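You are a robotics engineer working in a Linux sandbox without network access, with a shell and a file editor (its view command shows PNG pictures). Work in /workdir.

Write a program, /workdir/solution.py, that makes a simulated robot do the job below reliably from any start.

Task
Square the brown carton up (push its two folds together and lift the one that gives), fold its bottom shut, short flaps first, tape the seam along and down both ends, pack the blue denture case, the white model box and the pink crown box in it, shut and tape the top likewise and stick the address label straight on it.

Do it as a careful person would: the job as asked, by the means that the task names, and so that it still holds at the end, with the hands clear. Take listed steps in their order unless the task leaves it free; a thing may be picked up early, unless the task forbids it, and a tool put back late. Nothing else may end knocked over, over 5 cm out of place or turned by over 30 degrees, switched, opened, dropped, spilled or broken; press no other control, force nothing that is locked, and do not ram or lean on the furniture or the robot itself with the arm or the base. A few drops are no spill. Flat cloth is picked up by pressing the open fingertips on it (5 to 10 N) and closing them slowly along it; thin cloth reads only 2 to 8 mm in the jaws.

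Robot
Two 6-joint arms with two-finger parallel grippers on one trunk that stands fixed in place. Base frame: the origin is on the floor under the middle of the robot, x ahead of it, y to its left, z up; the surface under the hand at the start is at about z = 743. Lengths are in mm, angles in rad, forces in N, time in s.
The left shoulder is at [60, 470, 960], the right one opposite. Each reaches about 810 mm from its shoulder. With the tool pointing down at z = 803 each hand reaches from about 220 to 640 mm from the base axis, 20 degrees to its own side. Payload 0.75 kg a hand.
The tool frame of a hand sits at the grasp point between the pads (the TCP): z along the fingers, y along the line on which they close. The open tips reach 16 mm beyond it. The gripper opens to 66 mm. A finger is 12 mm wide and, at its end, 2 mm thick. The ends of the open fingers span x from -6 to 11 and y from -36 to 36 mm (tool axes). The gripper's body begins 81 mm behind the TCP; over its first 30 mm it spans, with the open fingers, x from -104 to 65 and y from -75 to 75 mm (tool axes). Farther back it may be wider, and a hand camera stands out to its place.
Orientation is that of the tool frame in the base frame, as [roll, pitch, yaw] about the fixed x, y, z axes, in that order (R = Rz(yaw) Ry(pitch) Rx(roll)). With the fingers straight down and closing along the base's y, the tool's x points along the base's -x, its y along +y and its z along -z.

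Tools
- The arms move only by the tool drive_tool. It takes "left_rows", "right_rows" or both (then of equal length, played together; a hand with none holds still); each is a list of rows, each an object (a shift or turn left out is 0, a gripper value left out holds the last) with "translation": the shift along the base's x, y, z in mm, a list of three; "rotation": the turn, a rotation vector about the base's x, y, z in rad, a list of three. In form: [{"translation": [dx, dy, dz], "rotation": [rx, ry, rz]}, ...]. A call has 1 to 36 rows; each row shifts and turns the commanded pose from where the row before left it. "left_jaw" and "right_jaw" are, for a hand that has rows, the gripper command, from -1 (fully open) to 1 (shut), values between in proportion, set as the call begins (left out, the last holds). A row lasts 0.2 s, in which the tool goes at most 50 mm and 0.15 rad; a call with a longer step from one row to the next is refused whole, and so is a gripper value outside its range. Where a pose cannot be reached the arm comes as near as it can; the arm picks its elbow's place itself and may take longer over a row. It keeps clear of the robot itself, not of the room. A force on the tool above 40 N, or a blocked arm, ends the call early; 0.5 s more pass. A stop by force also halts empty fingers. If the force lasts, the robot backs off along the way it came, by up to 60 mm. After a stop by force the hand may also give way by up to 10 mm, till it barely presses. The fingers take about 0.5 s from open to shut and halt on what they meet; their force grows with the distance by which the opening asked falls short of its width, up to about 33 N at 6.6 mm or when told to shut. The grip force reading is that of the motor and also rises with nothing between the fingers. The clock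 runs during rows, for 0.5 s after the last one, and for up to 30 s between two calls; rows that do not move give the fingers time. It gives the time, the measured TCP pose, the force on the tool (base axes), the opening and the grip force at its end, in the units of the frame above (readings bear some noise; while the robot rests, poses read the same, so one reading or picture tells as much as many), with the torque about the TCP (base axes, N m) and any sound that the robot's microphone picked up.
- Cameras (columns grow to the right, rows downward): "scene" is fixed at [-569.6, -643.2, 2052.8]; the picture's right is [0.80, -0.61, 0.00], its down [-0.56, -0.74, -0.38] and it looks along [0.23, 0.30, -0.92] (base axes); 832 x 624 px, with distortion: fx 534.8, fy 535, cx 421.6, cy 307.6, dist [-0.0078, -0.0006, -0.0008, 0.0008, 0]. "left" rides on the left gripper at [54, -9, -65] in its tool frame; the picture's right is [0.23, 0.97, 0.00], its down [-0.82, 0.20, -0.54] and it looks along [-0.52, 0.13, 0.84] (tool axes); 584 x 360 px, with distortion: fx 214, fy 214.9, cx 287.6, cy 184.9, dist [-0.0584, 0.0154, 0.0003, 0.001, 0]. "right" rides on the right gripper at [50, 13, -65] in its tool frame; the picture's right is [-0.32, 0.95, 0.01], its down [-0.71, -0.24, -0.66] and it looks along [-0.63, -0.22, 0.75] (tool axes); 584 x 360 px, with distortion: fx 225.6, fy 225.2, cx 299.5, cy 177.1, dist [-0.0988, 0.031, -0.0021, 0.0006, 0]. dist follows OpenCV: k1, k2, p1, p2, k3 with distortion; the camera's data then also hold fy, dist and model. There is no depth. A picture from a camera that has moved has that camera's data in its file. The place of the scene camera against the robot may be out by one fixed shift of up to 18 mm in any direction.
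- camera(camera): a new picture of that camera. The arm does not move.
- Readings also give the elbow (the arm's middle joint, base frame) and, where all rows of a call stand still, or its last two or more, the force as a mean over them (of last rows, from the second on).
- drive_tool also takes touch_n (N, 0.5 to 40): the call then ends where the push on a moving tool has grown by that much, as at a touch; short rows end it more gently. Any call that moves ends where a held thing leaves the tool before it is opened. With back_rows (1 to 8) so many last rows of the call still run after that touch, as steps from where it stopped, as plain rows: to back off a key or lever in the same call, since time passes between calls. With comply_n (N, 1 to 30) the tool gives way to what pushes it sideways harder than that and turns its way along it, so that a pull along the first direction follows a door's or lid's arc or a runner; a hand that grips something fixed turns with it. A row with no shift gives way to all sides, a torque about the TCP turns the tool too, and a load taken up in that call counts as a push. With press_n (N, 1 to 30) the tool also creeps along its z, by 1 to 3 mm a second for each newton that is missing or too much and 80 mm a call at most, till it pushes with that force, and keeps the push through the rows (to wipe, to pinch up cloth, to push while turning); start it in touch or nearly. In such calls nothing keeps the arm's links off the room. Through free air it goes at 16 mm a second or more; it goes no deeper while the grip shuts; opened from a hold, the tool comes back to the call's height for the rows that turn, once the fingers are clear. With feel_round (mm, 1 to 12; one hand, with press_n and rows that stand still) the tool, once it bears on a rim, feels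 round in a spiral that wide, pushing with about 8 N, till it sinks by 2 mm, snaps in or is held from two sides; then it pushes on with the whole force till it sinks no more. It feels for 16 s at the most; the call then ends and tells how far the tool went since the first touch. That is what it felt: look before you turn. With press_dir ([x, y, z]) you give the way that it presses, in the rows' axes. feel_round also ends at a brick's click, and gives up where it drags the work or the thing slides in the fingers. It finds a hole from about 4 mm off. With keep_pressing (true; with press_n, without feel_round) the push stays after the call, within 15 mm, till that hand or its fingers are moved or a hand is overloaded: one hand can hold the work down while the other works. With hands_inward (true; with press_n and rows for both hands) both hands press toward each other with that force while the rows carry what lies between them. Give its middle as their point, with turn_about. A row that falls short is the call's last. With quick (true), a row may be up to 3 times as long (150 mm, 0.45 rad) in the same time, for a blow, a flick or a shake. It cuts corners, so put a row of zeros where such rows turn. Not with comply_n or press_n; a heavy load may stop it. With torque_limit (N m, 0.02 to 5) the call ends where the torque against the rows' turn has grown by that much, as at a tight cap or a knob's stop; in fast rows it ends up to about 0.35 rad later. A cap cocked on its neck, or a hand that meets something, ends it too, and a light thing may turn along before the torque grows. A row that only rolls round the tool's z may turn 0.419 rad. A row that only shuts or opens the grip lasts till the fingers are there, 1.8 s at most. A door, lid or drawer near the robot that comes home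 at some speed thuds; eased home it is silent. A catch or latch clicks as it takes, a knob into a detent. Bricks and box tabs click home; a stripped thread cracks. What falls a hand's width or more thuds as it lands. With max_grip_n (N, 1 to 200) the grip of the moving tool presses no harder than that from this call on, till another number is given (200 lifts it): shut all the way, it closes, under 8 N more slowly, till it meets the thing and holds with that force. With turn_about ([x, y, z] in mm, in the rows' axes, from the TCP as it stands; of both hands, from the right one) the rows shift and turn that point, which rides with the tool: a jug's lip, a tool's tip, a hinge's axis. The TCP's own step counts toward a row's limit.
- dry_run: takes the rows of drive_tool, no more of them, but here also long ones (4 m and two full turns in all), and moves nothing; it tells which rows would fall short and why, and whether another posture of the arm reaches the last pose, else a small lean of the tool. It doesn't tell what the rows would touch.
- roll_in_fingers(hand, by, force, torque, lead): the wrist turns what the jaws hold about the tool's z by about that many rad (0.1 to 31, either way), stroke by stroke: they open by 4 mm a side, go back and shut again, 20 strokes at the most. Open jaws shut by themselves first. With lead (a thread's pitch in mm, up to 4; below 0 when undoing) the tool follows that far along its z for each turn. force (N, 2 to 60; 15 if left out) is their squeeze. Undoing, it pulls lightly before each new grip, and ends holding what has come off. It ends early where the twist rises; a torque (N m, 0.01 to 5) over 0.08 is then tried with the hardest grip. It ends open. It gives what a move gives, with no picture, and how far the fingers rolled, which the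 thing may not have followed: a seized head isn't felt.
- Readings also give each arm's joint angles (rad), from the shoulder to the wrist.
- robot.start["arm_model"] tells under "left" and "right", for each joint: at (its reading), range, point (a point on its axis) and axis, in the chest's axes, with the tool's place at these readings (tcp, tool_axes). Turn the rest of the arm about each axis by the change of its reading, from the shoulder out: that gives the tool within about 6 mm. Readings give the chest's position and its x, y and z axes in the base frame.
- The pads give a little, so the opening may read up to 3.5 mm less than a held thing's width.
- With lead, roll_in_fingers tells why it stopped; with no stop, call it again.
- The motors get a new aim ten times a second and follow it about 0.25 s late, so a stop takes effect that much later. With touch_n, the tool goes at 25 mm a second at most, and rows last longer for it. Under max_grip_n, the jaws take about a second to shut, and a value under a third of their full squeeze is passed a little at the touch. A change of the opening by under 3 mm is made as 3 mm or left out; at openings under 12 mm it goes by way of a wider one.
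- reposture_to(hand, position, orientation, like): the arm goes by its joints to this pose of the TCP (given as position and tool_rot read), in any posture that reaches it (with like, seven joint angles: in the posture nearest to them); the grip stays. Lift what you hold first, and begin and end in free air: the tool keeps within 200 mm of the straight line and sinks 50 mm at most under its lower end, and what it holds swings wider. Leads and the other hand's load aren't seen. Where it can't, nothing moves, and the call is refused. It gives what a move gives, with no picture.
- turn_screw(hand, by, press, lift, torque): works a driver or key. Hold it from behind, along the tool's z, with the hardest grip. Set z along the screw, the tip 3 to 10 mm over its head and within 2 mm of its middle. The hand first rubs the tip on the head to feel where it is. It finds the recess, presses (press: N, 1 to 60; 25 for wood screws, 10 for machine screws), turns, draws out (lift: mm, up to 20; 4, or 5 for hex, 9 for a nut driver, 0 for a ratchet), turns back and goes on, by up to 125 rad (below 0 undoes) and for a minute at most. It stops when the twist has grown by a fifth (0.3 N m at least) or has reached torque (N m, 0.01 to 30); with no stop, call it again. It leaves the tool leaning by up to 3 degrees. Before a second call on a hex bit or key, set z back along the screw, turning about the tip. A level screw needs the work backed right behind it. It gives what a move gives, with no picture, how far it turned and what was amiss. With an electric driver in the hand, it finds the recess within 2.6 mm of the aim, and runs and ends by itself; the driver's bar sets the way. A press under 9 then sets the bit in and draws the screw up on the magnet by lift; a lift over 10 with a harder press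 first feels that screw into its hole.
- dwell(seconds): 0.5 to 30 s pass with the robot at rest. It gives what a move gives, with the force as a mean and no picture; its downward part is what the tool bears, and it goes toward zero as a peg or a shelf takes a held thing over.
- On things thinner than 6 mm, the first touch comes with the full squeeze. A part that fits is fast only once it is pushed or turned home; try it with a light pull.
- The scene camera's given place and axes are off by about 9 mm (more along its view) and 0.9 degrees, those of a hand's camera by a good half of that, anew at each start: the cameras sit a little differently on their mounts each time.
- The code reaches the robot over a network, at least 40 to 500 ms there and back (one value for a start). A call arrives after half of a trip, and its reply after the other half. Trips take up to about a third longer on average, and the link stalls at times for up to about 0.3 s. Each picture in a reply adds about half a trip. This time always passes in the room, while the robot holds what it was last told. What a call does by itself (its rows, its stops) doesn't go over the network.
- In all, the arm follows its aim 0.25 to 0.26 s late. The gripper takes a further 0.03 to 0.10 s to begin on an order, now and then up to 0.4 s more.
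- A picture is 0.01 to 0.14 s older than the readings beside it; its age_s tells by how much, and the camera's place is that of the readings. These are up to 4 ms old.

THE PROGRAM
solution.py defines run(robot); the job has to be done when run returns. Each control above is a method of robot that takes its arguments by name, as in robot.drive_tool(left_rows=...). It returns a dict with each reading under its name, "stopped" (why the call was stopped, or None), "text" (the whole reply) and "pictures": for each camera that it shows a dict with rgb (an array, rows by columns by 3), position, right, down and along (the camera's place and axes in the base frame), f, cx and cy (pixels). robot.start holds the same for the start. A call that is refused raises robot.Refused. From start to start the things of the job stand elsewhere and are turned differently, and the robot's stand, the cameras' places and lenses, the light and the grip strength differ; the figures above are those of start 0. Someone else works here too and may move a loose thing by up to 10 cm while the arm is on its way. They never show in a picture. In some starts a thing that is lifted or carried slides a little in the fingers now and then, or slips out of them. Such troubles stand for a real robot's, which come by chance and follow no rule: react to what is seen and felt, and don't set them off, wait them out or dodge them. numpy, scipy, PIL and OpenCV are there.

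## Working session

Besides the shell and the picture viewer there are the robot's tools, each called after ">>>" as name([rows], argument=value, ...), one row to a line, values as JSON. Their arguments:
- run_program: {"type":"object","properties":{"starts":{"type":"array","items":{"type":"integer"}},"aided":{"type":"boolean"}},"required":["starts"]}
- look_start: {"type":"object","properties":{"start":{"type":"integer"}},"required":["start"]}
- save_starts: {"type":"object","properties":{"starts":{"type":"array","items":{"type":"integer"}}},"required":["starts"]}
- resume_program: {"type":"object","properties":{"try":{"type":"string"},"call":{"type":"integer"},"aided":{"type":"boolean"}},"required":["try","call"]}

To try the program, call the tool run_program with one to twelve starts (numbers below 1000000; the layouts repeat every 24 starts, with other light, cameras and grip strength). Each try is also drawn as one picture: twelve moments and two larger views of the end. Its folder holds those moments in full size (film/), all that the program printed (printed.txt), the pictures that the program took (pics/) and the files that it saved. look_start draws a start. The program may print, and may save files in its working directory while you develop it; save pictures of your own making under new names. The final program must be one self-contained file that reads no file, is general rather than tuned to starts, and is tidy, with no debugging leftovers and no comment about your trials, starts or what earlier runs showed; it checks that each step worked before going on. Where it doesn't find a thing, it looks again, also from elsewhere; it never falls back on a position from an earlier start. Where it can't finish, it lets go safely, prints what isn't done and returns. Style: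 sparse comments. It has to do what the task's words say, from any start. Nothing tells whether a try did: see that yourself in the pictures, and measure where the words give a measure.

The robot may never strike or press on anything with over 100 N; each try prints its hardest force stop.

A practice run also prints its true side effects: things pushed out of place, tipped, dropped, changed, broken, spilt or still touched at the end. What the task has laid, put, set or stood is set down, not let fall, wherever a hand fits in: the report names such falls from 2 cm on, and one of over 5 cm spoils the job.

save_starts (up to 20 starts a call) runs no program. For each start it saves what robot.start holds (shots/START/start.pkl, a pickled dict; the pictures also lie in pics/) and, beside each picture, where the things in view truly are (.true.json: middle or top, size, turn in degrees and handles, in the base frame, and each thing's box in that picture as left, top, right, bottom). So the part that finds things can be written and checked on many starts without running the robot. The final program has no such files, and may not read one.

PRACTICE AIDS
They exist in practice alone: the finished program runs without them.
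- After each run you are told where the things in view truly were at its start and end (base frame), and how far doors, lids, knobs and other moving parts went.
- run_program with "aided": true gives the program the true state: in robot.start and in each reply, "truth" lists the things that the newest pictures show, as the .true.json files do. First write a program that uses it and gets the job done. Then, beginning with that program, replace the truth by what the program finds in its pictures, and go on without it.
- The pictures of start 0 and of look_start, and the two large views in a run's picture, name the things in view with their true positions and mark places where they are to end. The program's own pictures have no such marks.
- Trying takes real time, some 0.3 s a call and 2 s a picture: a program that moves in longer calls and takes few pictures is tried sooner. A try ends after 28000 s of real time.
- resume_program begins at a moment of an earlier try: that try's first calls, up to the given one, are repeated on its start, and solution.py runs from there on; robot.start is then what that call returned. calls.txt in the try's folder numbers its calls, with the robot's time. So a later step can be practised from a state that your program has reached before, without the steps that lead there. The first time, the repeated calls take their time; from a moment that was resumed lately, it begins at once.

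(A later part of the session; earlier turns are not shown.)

```bash
cd /workdir && cat src/k_pack.py src/l_label.py; cat ed.py; cat dry2.sh; cat dry.py
```

```text
# ---------------------------------------------------------------- packing

SLOT, LEAN, DEPTH = 39, 13, 16


def entry_y(tilt):
    """How far past the carton's middle the fingertips must be for the hand's camera to clear the long flap."""
    return 107 * sind(tilt) + 63 * cosd(tilt) - 62


def box_grip(size, heading, pitch):
    """The hand on a box, in the box's frame."""
    length = size[heading % 180 // 90]
    ahead = np.clip(entry_y(pitch) + length / 2 - 58, 0, length / 2 - 15) if pitch < 35 else 16 - length / 3
    return Pose(R=rz(heading)) @ tip_at((ahead, 0, max(size[2] - DEPTH, 11)), pointing(pitch))


def picking_way(hand):
    return [hand.ahead(-60).raised(50), hand.ahead(-50).raised(15), hand.ahead(-18).raised(12), hand]


def edging_way(hand, width, side):
    """For a box nearly as wide as the jaws: one finger goes down first and nudges it clear of the other."""
    across, tip = side * hand.R[:, 1], Pose(hand @ (2.5, side * OPEN / 2, 16))
    leaning = tip @ Pose(R=Rotation.from_rotvec(rad(16) * np.cross(UP, across)).as_matrix()) @ tip.inv() @ hand
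    return [pose.shifted(across * (out - (OPEN - width) / 2) + UP * up)
            for pose, out, up in ((leaning, 8, 28), (leaning, 8, 7), (leaning, -1, 7), (hand, -3, 3), (hand, -3, 0))]


def box_load(size, grip):
    return carried(grip.inv(), np.column_stack([CORNERS * (size / 2 - 8) + UP * size[2] / 2, np.full(8, 12)]))


def box_width(size, grip):
    return abs(grip.R[:, 1]) @ size


class Packing(Bench):
    def __init__(self, robot):
        super().__init__(robot)
        self.packed, self.in_hand = {}, None

    def packing_way(self, box, arm, grip, slot, side):
        """The hand's way down between the flaps. The small box goes onto the low one."""
        base, low = frame(self.carton.x), self.boxes[0]
        tilt = np.clip(deg(np.arccos(-grip.R[2, 2])), 14, 28)
        x, support = SLOT * slot, 2 * BOARD
        if box is self.boxes[2]:
            x = np.clip(self.packed[low][0], -SLOT, SLOT) if low in self.packed else x
            support += low.x[6]
        y = side * entry_y(tilt)
        pose = lambda x, y, z, lean: tip_at((x, y, z), ry(-lean) @ pointing(tilt, 90 * side))
        corners = (pose(0, 0, 0, LEAN * slot) @ grip.inv() @ Block(Pose(UP * box.x[6] / 2), box.x[4:])).corners
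        z, middle = max(support - corners[:, 2].min() - 2, 59 - tilt), -corners[:, 1].mean()
        stops = ((10 * arm.side, middle, 218, 22 * arm.side), (10 * arm.side, middle, 170, 16 * arm.side),
                 (8 * arm.side, y + 3 * side, 130, 8 * arm.side), (14 * slot, y + 3 * side, z + 42, 2 * slot),
                 (x, y + 2 * side, z + 24, LEAN * slot), (x, y, z, LEAN * slot))
        return [base @ pose(*stop) for stop in stops]

    def grips(self, box, pitches):
        return [box_grip(box.x[4:], heading, pitch) for pitch in pitches for heading in range(0, 360, 90 if box.x[4] < 55 else 180)]

    def picking_margin(self, box, spot, arm, grip):
        load, arm.load, gap = arm.load, box_load(box.x[4:], grip), min(box_width(box.x[4:], grip) + 20, OPEN)
        margin = self.margin({arm: picking_way(spot @ grip)}, box.name, 'table', gap=gap)
        arm.load = load
        return min(margin, arm.plan([spot @ grip], self.things['table'], gap)[0] + 5)

    def plan_packing(self, box, spot):
        """The arm, grip, slot and side that get the box from the spot into the carton, and their margin."""
        taken = [np.sign(self.packed[other][0]) for other in self.boxes[:2] if other in self.packed]
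        slots = (taken + [1])[:1] if box is self.boxes[2] else [slot for slot in (-1, 1) if slot not in taken]

        def entry(arm, grip):
            return choose(itertools.product(slots, (1, -1)),
                          lambda how: self.margin({arm: self.packing_way(box, arm, grip, *how)}, 'carton'))

        (arm, grip), margin = choose(
            ((arm, grip) for grip in self.grips(box, (22, 16, 28, 10, 34, 3)) for arm in self.arms),
            lambda o: m - 50 if (m := self.picking_margin(box, spot, *o)) < 0 else min(m, entry(*o)[1]))
        return (arm, grip, *entry(arm, grip)[0]), margin

    def plan_fetching(self, box):
        """The arms and grips with which the box can be picked up at all, the best first."""
        options = [(min(self.picking_margin(box, frame(box.x), arm, grip), 8) - 5 * (grip.R[2, 2] > -0.8), arm, grip)
                   for grip in self.grips(box, (10, 0, 22, 33, -12, 45, 55, 65)) for arm in self.arms]
        return sorted(options, key=lambda option: -option[0])

    def pick_up(self, box, arm, grip):
        way = lambda: picking_way(frame(box.x) @ grip)
        self.reach({arm: way()}, OPEN)
        for stop in (1, 2):
            self.move({arm: way()[stop]}, 20)
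            self.settle(arm, within=(3, 1)[stop - 1])
            self.confirm(box, arm)
        down, width = way()[3:], box_width(box.x[4:], grip)
        if width > OPEN - 12:
            ways = (edging_way(down[0], width, side) for side in (1, -1))
            edging, margin = choose(ways, lambda poses: self.margin({arm: poses}, box.name, 'table'), 12)
            down = edging if margin > 0 else down
        elif width < OPEN - 24:
            self.jaws({arm: width + 20}, 1)
        for pose in down:
            self.move({arm: pose}, 6, hold=1)
            if arm.lag[2] < -7:
                raise Failed(f'a finger has landed on the {box.name}')
            self.settle(arm, within=2.5, tries=1)
        self.jaws({arm: 0}, 6, max_grip_n=15)
        trace('picked', box.name, arm.name, box.x[4:].round(), arm.width, len(down))
        if abs(arm.width - width) > 6:
            self.jaws({arm: OPEN})
            raise Failed(f'the fingers have missed the {box.name}')
        del self.things[box.name]
        arm.load, arm.least_width, self.in_hand = box_load(box.x[4:], grip), 15, (box, arm, grip)
        self.move({arm: way()[2::-1]}, 15)

    def set_down(self, way):
        """Carries the box along the way, lets go and comes back."""
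        box, arm, grip = self.in_hand
        self.reach({arm: way})
        for part in (way[:1], way[1:-3], way[-3:-1]):
            self.move({arm: part}, 14)
            if norm(arm.lag) > 12:
                self.move({arm: way[0]}, 14)
                raise Failed(f'the {box.name} is held up on its way down')
            self.settle(arm, within=2, tries=2)
        self.move({arm: way[-1]}, 4, hold=1)
        lies = arm.pose @ grip.inv()
        box.x = changed(box.x, range(4), (*lies.p, lies.yaw))
        self.in_hand = None
        arm.unload()
        self.jaws({arm: min(arm.width + 14, OPEN)}, max_grip_n=200)
        self.move({arm: way[-2::-1]}, 12)

    def set_on_table(self, spot):
        box, _, grip = self.in_hand
        self.set_down(picking_way((spot @ grip).raised(-1)))
        self.put(box, changed(box.x, 2, self.floor))

    def bring_near(self, box):
        packer = self.left if distance(self.left, self.carton.x[:3]) < 595 else self.right
        self.move_box(box, packer, self.things['carton'], lambda spot: self.plan_packing(box, spot)[1])

    def move_box(self, box, taker, keep_off, later):
        """Moves a box to a free spot on the table, within the taker's reach and with a margin for what comes later."""
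        def cost(placed, yaw):
            outline = placed(rim_points(*box.x[4:6] / 2))
            far = [distance(arm, placed(NONE)[:, 0]) for arm in (options[0][0], taker)]
            return (beyond(np.max(far, axis=0), 540, 50) + beyond(-self.table_room(outline).min(1), -15, 5)
                    + beyond(-self.elbow_room(outline, box.name).min(1), -25, 8) + norm(outline.mean(1) - box.x[:3], axis=1) / 1500
                    + beyond(-clearance(np.insert(placed(UP * 50), 3, 0, -1), keep_off), -110, 20))

        options = sorted(self.plan_fetching(box), key=lambda option: (option[1] is not taker) - option[0])
        if options[0][0] < -10:
            raise Failed(f'the {box.name} is out of reach')
        options = [option[1:] for option in options[:6] if option[0] >= min(options[0][0] - 2, 5)]
        carrier = lambda spot: choose(options, lambda option: self.picking_margin(box, spot, *option))
        spots = (spot for spot in self.spots(cost, range(0, 360, 20), 25) if self.table_room(spot.p[None])[0] > 25)
        spot, margin = choose(spots, lambda s: m - 150 if (m := carrier(s)[1]) < 0 else min(m, later(s)), 8, 150)
        arm, grip = carrier(spot)[0]
        trace('pack', 'relay', box.name[:5], arm.name, round(deg(np.arccos(-grip.R[2, 2]))), spot.p[:2], round(margin))
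        self.station(self.other(arm))
        self.pick_up(box, arm, grip)
        self.set_on_table(spot)
        self.locate(box, [arm])

    def look_inside(self, box):
        """Notes the box as packed if it is seen to lie in the carton."""
        base, views = frame(self.carton.x), []
        peeks = lambda arm, side: [base @ tip_at((x, 8 * side, 150), ry(-16 * arm.side) @ pointing(0, 90 * side)) for x in (-20, 20)]
        arms = sorted(self.arms, key=lambda arm: norm(arm.pose.p - base.p))
        (arm, side), _ = choose(itertools.product(arms, (1, -1)), lambda o: self.margin({o[0]: peeks(*o)}, 'carton'))
        for pose in peeks(arm, side):
            self.reach({arm: [pose]}, OPEN)
            views += self.pictures(arm)
        for support in [0] + [other.x[6] for other in self.packed if box is self.boxes[2]]:
            x, share = box.find(views, (base.p - 110, base.p + 110), self.floor + 7 + support)
            place = base.inv() @ x[:3]
            trace('inside', box.name, place.round(), round(share, 2))
            if share > SURE and (abs(place[:2]) < (85, 60)).all():
                self.packed[box] = place
                break
        self.lift(70, arm)

    def put_back(self, box):
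        if self.in_hand and self.in_hand[0] is box and len(self.in_hand[1].load):
            self.attempt(lambda: self.set_on_table(frame(box.x)))

    def recover(self, box):
        """Puts back a box that is still in the hand, or finds out where it has got to."""
        self.put_back(box)
        self.in_hand = None
        self.locate_carton()
        if box.name not in self.things:
            box.tumbled = True
            if not self.carton.lying:
                self.look_inside(box)
        if box not in self.packed:
            self.search(box)

    def pack_box(self, box, arm, grip, slot, side):
        self.locate_carton()
        self.station(self.other(arm))
        self.pick_up(box, arm, grip)
        self.set_down(self.packing_way(box, arm, grip, slot, side))
        self.look_inside(box)
        if box not in self.packed:
            raise Failed(f'the {box.name} is not to be seen in the carton')

    def pack(self):
        moved = []
        for _ in range(14):
            ready = [box for box in self.boxes if box not in self.packed]
            if not ready:
                return
            if ready[1:] and (ready[0] is self.boxes[0] or self.plan_fetching(ready[0])[0][0] >= 4):
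                del ready[-1]
            (box, (plan, _)), margin = choose(((b, self.plan_packing(b, frame(b.x))) for b in ready),
                                              lambda o: o[1][1] + 6 * moved.count(o[0]), 4)
            if margin >= 4:
                trace('pack', box.name[:5], plan[0].name, round(deg(np.arccos(-plan[1].R[2, 2]))), *plan[2:], round(margin))
            else:
                box = choose(ready, lambda b: self.plan_fetching(b)[0][0], 4)[0]
                moved.append(box)
            if not self.attempt(lambda: self.pack_box(box, *plan) if margin >= 4 else self.bring_near(box)):
                self.recover(box)
        raise Failed('the boxes do not get into the carton')


# ---------------------------------------------------------------- labelling

def label_grip(base, x, z, pitch, roll):
    return base @ tip_at((x, 0, z), pointing(90 - pitch, 0, roll))


def laying_way(place, roll):
    """The hand that lowers the label about its far end."""
    arc = [label_grip(place, 57 - 100 * cosd(a), 100 * sind(a) + 2, 22, roll) for a in (36, 25, 12, 3)]
    return [arc[0].raised(50), arc[0].raised(15)] + arc


def dab_pose(place, x, z=0):
    return place @ tip_at((x, 0, z + 2), inward(1, 25), 8)


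class Labelling(Bench):
    def label_place(self, rim):
        return rim @ Pose(22 * EY)

    def peeling_way(self, pitch, roll):
        stops = ((-40, 80), (-25, 20), (-15, 0), (14, 0), (16, 15), (22, 40), (35, 75), (35, 130))
        return [label_grip(frame(self.label.x), x - 57, z, pitch, roll) for x, z in stops]

    def plan_label(self, rim):
        """The pitch and roll of the hand that takes the label from the feeder to the shut carton, and their margin."""
        place, shut = self.label_place(rim), Block(rim.raised(-HEIGHT / 2), (LENGTH + 8, WIDTH + 8, HEIGHT))
        around = self.around(self.label.name, 'feeder', 'carton') + [shut]
        return choose(itertools.product((35, 42, 28, 48), (90, -90)), lambda how: min(
            self.left.plan(self.peeling_way(*how), around, 26)[0], self.margin({self.left: laying_way(place, how[1])}, 'carton', gap=0)))

    def take_label(self, pitch, roll):
        left = self.left
        self.reach({left: self.peeling_way(pitch, roll)}, OPEN)
        self.move({left: self.peeling_way(pitch, roll)[1]})
        self.confirm(self.label, left)
        way = self.peeling_way(pitch, roll)
        self.move({left: way[2]}, gaps={left: 26}, hold=2)
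        self.settle(left)
        self.move({left: way[3]}, 6)
        self.settle(left)
        self.jaws({left: 0}, 4, max_grip_n=200)
        del self.things[self.label.name]
        left.load = vec(*[(x, -roll / 90 * z / 5, z, 22) for x in (-20, 20) for z in (30, 65, 100)])
        self.move({left: way[4:]}, 6, hold=1)

    def straightened(self, place):
        """The place at which to aim so that the label, as it is seen to sit in the fingers, comes to lie straight."""
        shape = lambda x: [frame(x) @ Pose(R=ry(x[4]) @ rz(x[5])) @ block for block in Label.blocks(vec(43, 0, 0, 0))]
        x, views = vec(*self.left.pose @ (2.5, 0, 16), place.yaw, 35, 0), []
        for attempt in range(3):
            views += self.look(place @ (0, 0, 40), [self.right], 250, attempt)
            outline = Outline(shape, x, views, step=5)
            options = [x + vec(*place.R @ (0.8 * out, side, -0.6 * out), 0, pitch, turn) for out in (-6, 0, 6) for side in (-6, 0, 6)
                       for pitch in range(-12, 13, 4) for turn in range(-24, 25, 3)]
            seen, share = outline.refine(outline.best(x, options), (5, 5, 5, 0, 5, 5))
            trace('held label', (seen - x).round(), round(share, 2))
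            if attempt and share > SURE:
                return place.shifted((x[:3] - seen[:3]) * (1, 1, 0)) @ Pose(-43 * EX, rz(-seen[5])) @ Pose(43 * EX)
        self.left.unload()
        raise Failed('the label is not in the hand')

    def lay_label(self):
        left, right = self.arms
        (pitch, roll), margin = self.plan_label(self.carton.rim)
        trace('label', pitch, roll, round(margin))
        self.station(right)
        if not len(left.load):
            self.locate(self.label, [left])
            self.take_label(pitch, roll)
        self.locate_carton()
        place = self.label_place(self.carton.rim)
        self.reach({left: laying_way(place, roll)})
        self.move({left: laying_way(place, roll)[1]})
        way = laying_way(self.straightened(place), roll)
        self.reach({right: [dab_pose(place, 48, 60), dab_pose(place, 20), dab_pose(place, -48)]}, 44)
        self.move({left: way[1]})
        self.settle(left)
        self.move({left: way[2:]}, 8)
        self.move({right: dab_pose(place, 20, 12)})
        self.move({right: dab_pose(place, 20)}, 5, pushes={right: -10 * UP}, hold=1)
        left.unload()
        self.move({left: left.goal.raised(5)}, gaps={left: 12}, hold=3)
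        self.move({left: left.goal.shifted(place.R @ (-35, 0, 0))}, 6)
        self.move({left: left.goal.shifted(place.R @ (-70, 0, 70))}, 15)
        for x in (0, -24, -48, 48):
            self.move({right: [right.goal.raised(14), dab_pose(place, x, 14)]}, 14, pushes={right: NONE})
            self.move({right: dab_pose(place, x)}, 5, pushes={right: -8 * UP}, hold=1)
        self.lift(80, right)

    def stick_label(self):
        for _ in range(3):
            self.attempt(self.lay_label)
            if not len(self.left.load):
                views, rim = self.locate_carton() + self.look(self.carton.rim.p, self.arms, 280), self.carton.rim
                x, share = self.label.find(views, (rim.p - 120, rim.p + 120), rim.p[2] + 3 - FEEDER)
                trace('label at', (rim.inv() @ x[:3]).round(), round(wrap(x[3] - rim.yaw, 180), 1), round(share, 2))
                if share > SURE:
                    if abs(wrap(x[3] - rim.yaw, 180)) > 8:
                        raise Failed('the label is askew')
                    return
        raise Failed('the label does not get onto the carton')
import glob
def ed(part,*pairs):
    f=glob.glob(f'/workdir/src/{part}_*.py')[0]; s=open(f).read()
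    for a,b in zip(pairs[::2],pairs[1::2]):
        if isinstance(a,tuple):
            assert s.count(a[0])==1,(s.count(a[0]),a[0]); i=s.index(a[0]); j=s.index(a[1],i+1) if a[1] else len(s); s=s[:i]+b+s[j:]
        else:
            assert s.count(a)==1,(s.count(a),a); s=s.replace(a,b)
    open(f,'w').write(s)
#!/bin/bash
# dry2.sh 'steps' [flags]: all 24 layouts on two CPUs
cd /workdir; export OMP_NUM_THREADS=1; s="$1"; shift
python3 dry.py "$s" $(seq 0 11) "$@" > /tmp/d1 2>&1 & python3 dry.py "$s" $(seq 12 23) "$@" > /tmp/d2 2>&1; wait
cat /tmp/d1 /tmp/d2 | sed -E 's/ +/ /g; s/ calls.*cpu/ cpu/; s/left/L/g; s/right/R/g; s/turn to|pack |\. ?/ /g; s/[][]//g; s/ +/ /g' | awk '/^[0-9]+ sim/{print $0 b; b=""; next}{b=b " |" $0} END{print b}'
"""kinematic dry run from data/jN.pkl (or a run state): dry.py 'steps' N|path ..."""
exec(open('/workdir/t1.py').read())
def where(): return [f'{f.name}:{f.lineno}' for f in traceback.extract_stack() if f.filename[-12:-3].strip('/') and '/src/' in f.filename and 'b_arm' not in f.filename and 'z_dev' not in f.filename][-2:]
class Fake:
    class Refused(Exception): pass
    rows=calls=pics=0
def arrive(a,q): a.goal_q=q; a.raw_q=q-a.offset; a.raw=a.fk(a.raw_q); a.width=a.gap
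def play(self,tracks,pushes=None,gaps=None,hold=0,**o):
    n=max([len(t) for t in tracks.values()]+[0]); at=lambda a,i:(tracks.get(a) or [a.goal_q])[min(i,len(tracks.get(a) or [0])-1)]; Fake.rows+=n+hold+2.5; Fake.calls+=1
    for a,v in (gaps or {}).items(): a.gap=a.width=v
    cl=[clearance(self.left.balls(at(self.left,i)),[self.right.balls(at(self.right,i))]) for i in range(0,n,2)]
    if cl and min(cl)<4: print('    arms %.0f'%min(cl),where())
    for a,t in tracks.items():
        if not t: continue
        r=[a.room(q) for q in t]; i=int(np.argmin(r)); j=abs(np.diff([a.goal_q]+t,axis=0)).max(); w=min(abs(q[4]) for q in t)
        if r[i]<.02 or j>.65 or w<.12 and not o.get('hop'): print('   ',a.name,'room %.2f jump %.2f wrist %.2f'%(r[i],j,w),deg(t[i]).round(),where())
        B=[a.balls(q) for q in t[::-2]]
        for name,th in self.things.items():
            if name not in('carton',) and th and (c:=clearance(B,th).min())<-9 and '-c' in sys.argv: print('   ',a.name,name,round(c),where())
        arrive(a,t[-1])
    return True
Rig.play=play; Rig.hop=lambda s,a,q:play(s,{a:between(a.goal_q,q)},hop=1)
def pictures(s,*arms): Fake.pics+=len(arms); return [None]*len(arms)
Bench.pictures=pictures
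for c in (Carton,Box,Gun,Label): c.find=lambda s,*a:(s.x,1)
if os.path.exists('/workdir/dry_more.py'): exec(open('/workdir/dry_more.py').read())
if '-v' not in sys.argv: trace=lambda *a:a[0] in('turn to','label','trouble')+('pack',)*('-p' in sys.argv) and print('  ',*a)
for s in sys.argv[2:]:
    if s[0]=='-': continue
    job=undump(f'data/j{s}.pkl') if s.isdigit() else undump(f'runs/{s}.pkl')[0]; job.robot=Fake; t=time.process_time(); Fake.rows=Fake.calls=Fake.pics=0
    for a in job.arms: arrive(a,a.goal_q)
    try:
        for step in sys.argv[1].split(): eval('job.'+step+'()'*('(' not in step))
    except Failed as e: print('   FAILED',step,e,[f.name+':%d'%f.lineno for f in traceback.extract_tb(e.__traceback__)[2:]])
    print(s,'sim %.0fs calls %d pics %d cpu %.1f'%(Fake.rows*.2,Fake.calls,Fake.pics,time.process_time()-t))
```

```bash
cd /workdir && cat src/c_view.py src/d_fit.py
```

```text
# ---------------------------------------------------------------- cameras

HUES = {'blue': (212, 18, 0.3), 'green': (158, 22, 0.25), 'pink': (335, 22, 0.18), 'red': (0, 17, 0.42), 'brown': (34, 15, 0.27)}


class View:
    """An undistorted picture from a hand's camera, with the parts that the robot covers masked."""

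    def __init__(self, rig, arm, picture):
        self.arm, self.q = arm, arm.raw_q
        R = Rotation.from_matrix(np.column_stack([picture[k] for k in ('right', 'down', 'along')])).as_matrix()
        self.mount = arm.fk(self.q).inv() @ Pose(picture['position'] + arm.seat, R)
        self.focus, self.centre = vec(picture['f'], picture.get('fy', picture['f'])), vec(picture['cx'], picture['cy'])
        K = np.vstack([np.column_stack([np.diag(self.focus), self.centre]), UP])
        rgb = np.asarray(picture['rgb'], np.uint8)
        self.size = rgb.shape[1::-1]
        grid = cv2.initUndistortRectifyMap(K, vec(*picture.get('dist', np.zeros(5))), None, K, self.size, cv2.CV_32FC2)[0]
        self.rgb = cv2.remap(rgb, grid, None, cv2.INTER_CUBIC, borderMode=cv2.BORDER_REPLICATE)
        self.place()
        self.clear = np.zeros(rgb.shape[:2], np.uint8)
        self.clear[3:-3, 3:-3] = 1
        tip, root = (vec(*itertools.product(*ranges)) for ranges in (((-8, 13), (-2, 5), (18,)), ((-38, 25), (-2, 27), (-50,))))
        for side in (-1, 1):
            finger = (np.linspace(tip, root, 12).reshape(-1, 3) + EY * arm.width / 2) * vec(1, side, 1)
            pixels, depth = self.project(arm.pose @ finger)
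            cv2.fillConvexPoly(self.clear, cv2.convexHull(pixels[depth > 8].astype(np.int32)), 0)
        balls = rig.other(arm).balls(rig.other(arm).q)
        balls = np.delete(balls, np.arange(len(rig.other(arm).load)) + 2 * len(FINGER) + len(PALM), 0)
        for pixel, depth, radius in zip(*self.project(balls[:, :3]), balls[:, 3]):
            if depth > radius + 20:
                cv2.circle(self.clear, tuple(map(int, pixel)), int(1.25 * radius * self.focus[0] / depth), 0, -1)

    def place(self):
        self.pose = self.arm.fk(self.q + self.arm.offset) @ self.mount @ self.arm.eye

    def project(self, points):
        c = (points - self.pose.p) @ self.pose.R
        return c[..., :2] / np.maximum(c[..., 2:], 1e-2) * self.focus + self.centre, c[..., 2]

    def pick(self, image, points):
        """The image's values at the points, and which of them are in sight."""
        pixels = self.project(points)[0].astype(np.float32)
        shape, pixels = pixels.shape[:-1], pixels.reshape(len(pixels), -1, 2)
        return (cv2.remap(image, pixels, None, cv2.INTER_LINEAR).reshape(shape + image.shape[2:]),
                cv2.remap(self.clear, pixels, None, cv2.INTER_NEAREST).reshape(shape) > 0)

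    @cached_property
    def tone(self):
        """Brightness and two colour differences, all logarithmic."""
        r, g, b = cv2.split(np.log(cv2.GaussianBlur(self.rgb.astype(np.float32), None, 0.6) + 12))
        return np.dstack([(r + g + b) / 3, 2 * (r - g), 1.5 * (g - b)])

    def mask(self, colour):
        hue, saturation, value = cv2.split(cv2.cvtColor((self.rgb / self.arm.white).astype(np.float32), cv2.COLOR_RGB2HSV))
        if colour == 'white':
            return (saturation < np.where(hue > 150, 0.2, 0.12)) & (value > 0.6)
        middle, spread, least = HUES[colour]
        return (abs(wrap(hue - middle, 360)) < spread) & (saturation > least) & (value > 0.25)

    @cached_property
    def features(self):
        sift = cv2.SIFT_create(900, contrastThreshold=0.012, enable_precise_upscale=True)
        keys, marks = sift.detectAndCompute(cv2.cvtColor(self.rgb, cv2.COLOR_RGB2GRAY), cv2.erode(self.clear, np.ones((9, 9))))
        marks = np.zeros((0, 128)) if marks is None else np.sqrt(marks / marks.sum(1, keepdims=True))
        return (np.reshape([k.pt for k in keys], (-1, 2)) - self.centre) / self.focus, marks

    @cached_property
    def lines(self):
        """For twelve directions, at half size: how much an edge across that direction stands out nearby."""
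        slope = slopes(cv2.GaussianBlur(self.tone, None, 0.8))
        floor = 2 * np.median(np.sqrt(slope[0] + slope[2]))
        maps = [cv2.dilate(ridges(slope, 15 * k, floor) * self.clear, np.ones((3, 3))) for k in range(12)]
        maps = np.array([cv2.pyrDown(m) for m in maps])
        return (maps - maps.mean(0)).astype(np.float16)


def slopes(image):
    u, v = np.gradient(image, axis=(1, 0))
    return (u * u).sum(-1), (u * v).sum(-1), (v * v).sum(-1)


def ridges(slope, angle, floor):
    c, s = float(cosd(angle)), float(sind(angle))
    across = c * c * slope[0] + 2 * c * s * slope[1] + s * s * slope[2]
    ridge = np.maximum(np.sqrt(abs(across)) - 1.7 * np.sqrt(abs(slope[0] + slope[2] - across)), 0)
    return ridge / (ridge + floor + 1e-4)


def tie_points(views, gate):
    """Points that three or more views share, and rows of view, point and normalised picture position."""
    uv, marks = zip(*(view.features for view in views))
    rays = [unit(np.column_stack([u, np.ones(len(u))])) @ view.pose.R.T for u, view in zip(uv, views)]
    first, links = np.cumsum([0] + [len(u) for u in uv]), [np.zeros((0, 2), int)]
    for i, j in itertools.combinations([i for i in range(len(views)) if len(uv[i]) > 15], 2):
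        normals = unit(np.cross(rays[i], views[i].pose.p - views[j].pose.p))
        alike = marks[i] @ marks[j].T * (abs(normals @ rays[j].T) < gate)
        mate = alike.argmax(1)
        second, best = np.sqrt(np.maximum(2 - 2 * np.partition(alike, -2)[:, -2:], 0)).T
        own = np.flatnonzero((best < 0.78 * second) & (best < 0.5) & (alike.argmax(0)[mate] == np.arange(len(mate))))
        if gate > 0.02:
            agree = cv2.findEssentialMat(uv[i][own], uv[j][mate[own]], np.eye(3), cv2.RANSAC, 0.999, 1 / 220)[1] if len(own) > 13 else None
            own = own[agree.ravel() > 0] if np.count_nonzero(agree) > 12 else own[:0]
        links.append(np.column_stack([own + first[i], mate[own] + first[j]]))
    links, uv, rays = np.vstack(links), np.vstack(uv), np.vstack(rays)
    group = connected_components(sparse.coo_matrix((np.ones(len(links)), links.T), (len(uv),) * 2), directed=False)[1]
    camera = np.repeat(np.arange(len(views)), np.diff(first))
    origins = np.array([v.pose.p for v in views])[camera]
    points, seen = [], []
    for label in np.flatnonzero(np.bincount(group) >= 3):
        own = np.flatnonzero(group == label)
        across = np.eye(3) - rays[own, :, None] * rays[own, None]
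        point = np.linalg.lstsq(across.sum(0), np.einsum('nij,nj->i', across, origins[own]), rcond=None)[0]
        sight = point - origins[own]
        if len(set(camera[own])) >= 0.8 * len(own) and (unit(sight) * rays[own]).sum(1).min() > np.cos(gate) \
                and 100 < norm(sight, axis=1).min() < 1000:
            seen += [(camera[i], len(points), *uv[i]) for i in own]
            points.append(point)
    return np.reshape(points, (-1, 3)), np.reshape(seen, (-1, 4))


def calibrate(arms, views, gate):
    """Finds the joint offsets and the seats of arms and cameras by bundle adjustment. Returns the points that fit well."""
    points, seen = tie_points(views, gate)
    if len(points) < 40:
        raise Failed('the pictures share too little to calibrate the arms')
    camera, point = seen[:, :2].T.astype(int)
    spread = np.concatenate([rad([1, 0.4, 0.4, 3, 1.5, 2.4]), [3] * 5, [6], rad([0.3] * 3)])

    def cameras(x):
        for arm, v in zip(arms, x.reshape(2, -1) * spread):
            arm.adjust(v[:6], v[6:9], Pose(v[9:12], turn(v[12:])))
        for view in views:
            view.place()
        return np.array([v.pose.p for v in views]), np.array([v.pose.R for v in views])

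    def blocks(values, columns, count):
        shape = (values.shape[1] * len(values), values.shape[2] * count)
        return sparse.bsr_matrix((values, columns, np.arange(len(values) + 1)), shape=shape).tocsr()

    x = np.ravel([np.concatenate([arm.offset, arm.seat, arm.eye.p, turn_of(arm.eye.R)]) / spread for arm in arms])
    for k in range(18):
        moved = [cameras(x + d) for d in np.eye(len(x)) * 1e-3]
        C, R = cameras(x)
        D = np.array([np.hstack([c - C, turn_of(r @ R.transpose(0, 2, 1))]).ravel() for c, r in moved]).T * 1e3
        sight = points[point] - C[camera]
        local = np.einsum('nij,ni->nj', R[camera], sight)
        uv = local[:, :2] / local[:, 2:]
        miss = (uv - seen[:, 2:]) * 220
        weight = 1 / np.hypot(max(0.5, 60 * gate * 0.65 ** k), norm(miss, axis=1))
        P = np.concatenate([np.tile(np.eye(2), (len(uv), 1, 1)), -uv[:, :, None]], 2)
        P = P * (220 * weight / local[:, 2])[:, None, None] @ R[camera].transpose(0, 2, 1)
        Jc = blocks(np.concatenate([-P, np.cross(P, sight[:, None])], 2), camera, len(views))
        Jp = blocks(P, point, len(points))
        V = np.tile(np.eye(3) * 1e-4, (len(points), 1, 1))
        np.add.at(V, point, P.transpose(0, 2, 1) @ P)
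        doubt = np.linalg.inv(V)
        V, W, r = blocks(doubt, np.arange(len(points)), len(points)), Jc.T @ Jp, (miss * weight[:, None]).ravel()
        H = D.T @ (Jc.T @ Jc - W @ V @ W.T).toarray() @ D + np.eye(len(x))
        step = -np.linalg.solve(H, D.T @ (Jc.T @ r - W @ (V @ (Jp.T @ r))) + x)
        x += step
        points -= (V @ (Jp.T @ r + W.T @ (D @ step))).reshape(-1, 3)
    cameras(x)
    return points[(np.bincount(point, norm(miss, axis=1) < 1) >= 3) & (np.trace(doubt, axis1=1, axis2=2) < 60)]


def balance(arm, views):
    """Takes the brightest of the nearly grey things in an arm's views for white."""
    pixels = np.vstack([view.rgb[::3, ::3].reshape(-1, 3) for view in views if view.arm is arm])
    pixels = pixels[pixels.max(1) < 250]
    arm.white = np.median(pixels[pixels.min(1) >= np.percentile(pixels.min(1), 98.5)], axis=0)


def looking(arm, target, bearing, slope, distance):
    """A tool pose whose camera sees the target past the fingers."""
    R = pointing(90 - slope, bearing)
    return Pose(target - R[:, 2] * distance, R @ ry(-deg(np.arcsin(arm.sight[0])) - 18)) @ Pose(-CAMERA)


# ---------------------------------------------------------------- fitting blocks to pictures

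class Outline:
    """The edges of shape(x), a list of blocks. The parameters x begin with a position and a yaw."""

    def __init__(self, shape, x, views, screens=(), step=8):
        self.shape, self.views, self.screens = shape, views, list(screens)
        self.samples = [block.edges(step) for block in shape(x)]

    def points(self, blocks):
        return np.vstack([b.pose @ (s[:, 0] * b.size / 2) for b, s in zip(blocks, self.samples)])

    def seen(self, x, cell=6):
        """For each view: the numbers, places, pixels and normals of the samples in sight, one to a cell of pixels."""
        blocks = self.shape(x)
        points = self.points(blocks)
        along, facing = np.vstack([s[:, 1:] @ b.pose.R.T for b, s in zip(blocks, self.samples)]).transpose(1, 0, 2)
        for view in self.views:
            rays = unit(points - view.pose.p)
            own = np.flatnonzero(view.pick(view.clear, points)[1] & (abs((rays * facing).sum(1)) < 0.13)
                                 & (abs((rays * along).sum(1)) < 0.96))
            for block in blocks + self.screens:
                own = own[~block.hides(view.pose.p, points[own])]
            if len(own) > 5:
                own = own[np.unique(view.project(points[own])[0] // cell @ (1, 1e5), return_index=True)[1]]
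                pixels = view.project(points[own])[0]
                yield view, own, points[own], pixels, unit(view.project(points[own] + along[own])[0] - pixels)[:, ::-1] * (1, -1)

    @staticmethod
    def support(view, pixels, normals):
        column, row = np.moveaxis(np.clip(pixels / 2 + 0.5, 0, np.array(view.lines.shape[:0:-1]) - 1).astype(int), -1, 0)
        return view.lines[np.rint(heading(normals.T) / 15).astype(int) % 12, row, column].sum(-1, dtype=float) - 0.06 * len(normals)

    def score(self, x):
        return sum(self.support(view, pixels, normals) for view, _, _, pixels, normals in self.seen(x))

    def sweep(self, x, reach, turns, cell=4):
        """The best few of all shifts within reach at each of the turns."""
        shifts = grid((-reach, -reach), (reach + 1, reach + 1), max(cell, reach / 22), 0)
        scores = np.zeros((len(turns),) + shifts.shape[:2])
        for score, yaw in zip(scores, turns):
            for view, _, points, _, normals in self.seen(changed(x, 3, x[3] + yaw)):
                score += self.support(view, view.project(points[::2] + shifts[:, :, None])[0], normals[::2])
        peaks = sorted(np.argwhere(scores == ndimage.maximum_filter(scores, 5)), key=lambda p: -scores[tuple(p)])
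        return [np.concatenate([x[:3] + shifts[i, j], [x[3] + turns[k]], x[4:]]) for k, i, j in peaks[:3]]

    def best(self, x, options):
        """The best of many options that are seen much like x."""
        points = np.array([self.points(self.shape(option)) for option in options])
        return options[np.argmax(sum(self.support(view, view.project(points[:, own])[0], normals)
                                     for view, own, _, _, normals in self.seen(x)))]

    def scan(self, x, index, values):
        return max((changed(x, index, v) for v in values), key=self.score)

    def refine(self, x, spread, widths=(3, 2, 1.5, 1, 1, 0.8)):
        """Draws the edges to those in the pictures. Returns x and the share of the samples that lie on one."""
        start, spread, share = x, np.array(spread, float), 0
        free = np.flatnonzero(spread)
        offsets = np.arange(-7, 7.1, 0.5)
        for width in widths:
            nearby = np.array([self.points(self.shape(changed(x, i, x[i] + 0.1))) for i in free])
            H, g, hits = np.diag(spread[free] ** -2.0), (start - x)[free] / spread[free] ** 2, [[False]]
            for view, own, points, pixels, normals in self.seen(x, 1):
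                across = pixels[:, None] + offsets[:, None] * normals[:, None]
                profile = sum(cv2.remap(view.tone, (across + t * normals[:, None, ::-1] * (1, -1)).astype(np.float32),
                                        None, cv2.INTER_LINEAR) for t in (-1.5, 0, 1.5)) / 3
                slope = norm(profile[:, 2:] - profile[:, :-2], axis=-1)
                before, here, after = slope[:, :-2], slope[:, 1:-1], slope[:, 2:]
                place = offsets[2:-2] + 0.25 * (after - before) / np.maximum(2 * here - before - after, 1e-6)
                clearness = (here >= np.maximum(before, after)) * here ** 2 / (here ** 2 + 0.03 ** 2)
                weight = clearness * np.exp(-0.5 * (place / width) ** 2)
                weight /= weight.sum(1, keepdims=True) + 0.3
                J = ((view.project(nearby[:, own])[0] - pixels) * normals).sum(-1) * 10
                H += J * weight.sum(1) @ J.T / width ** 2
                g += J @ (weight * place).sum(1) / width ** 2
                close = np.maximum(view.focus[0] / norm(points - view.pose.p, axis=1, keepdims=True), 1)
                hits.append(((clearness > 0.4) & (abs(place) < close)).any(1))
            x, share = changed(x, free, x[free] + np.linalg.solve(H, g)), np.concatenate(hits).mean()
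        return x, share


def changed(x, index, value):
    x = np.array(x, float)
    x[index] = value
    return x


def grid(low, high, cell, z):
    return np.stack(np.meshgrid(np.arange(low[0], high[0], cell), np.arange(low[1], high[1], cell), [float(z)]), -1)[:, :, 0]


def vote(views, points, colour):
    """The share of the views in which each point has the colour."""
    values, seen = zip(*(view.pick(view.mask(colour).astype(np.float32), points) for view in views))
    return (np.array(values) * seen).sum(0) / (np.sum(seen, 0) + 0.03 * len(views))


def match(points, marks, yaws):
    """Where on a level grid a pattern fits best. Its marks are lines, each with a map that is high along them."""
    cell, best = points[0, 1, 0] - points[0, 0, 0], (-1, None)
    for yaw in yaws:
        score = 1
        for lines, layer in marks:
            dots = np.vstack([np.linspace(a, b, int(norm(vec(*a) - b)) + 1) for a, b in lines]) @ rz(yaw)[:2, :2].T / cell
            half = int(abs(dots).max()) + 1.5
            kernel = np.histogram2d(dots[:, 1], dots[:, 0], np.arange(-half, half + 1))[0] / len(dots)
            layer = (layer(yaw) if callable(layer) else layer).astype(np.float32)
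            score = score * cv2.filter2D(layer, -1, kernel, borderType=cv2.BORDER_CONSTANT)
        if score.max() > best[0]:
            best = score.max(), Pose(points.reshape(-1, 3)[score.argmax()], rz(yaw))
    return best[1], abs(best[0]) ** (1 / len(marks))


def loop(corners):
    return list(zip(corners, np.roll(corners, 1, 0)))


def oblong(length, width, y=0):
    return loop(vec((1, 1), (1, -1), (-1, -1), (-1, 1)) * (length / 2, width / 2) + (0, y))


def circle(radius):
    return loop([rz(a)[:2, 0] * radius for a in range(0, 360, 30)])


def rim_points(half_length, half_width):
    return np.vstack([np.linspace((*a, 0), (*b, 0), 9)[1:] for a, b in oblong(2 * half_length, 2 * half_width)])
```

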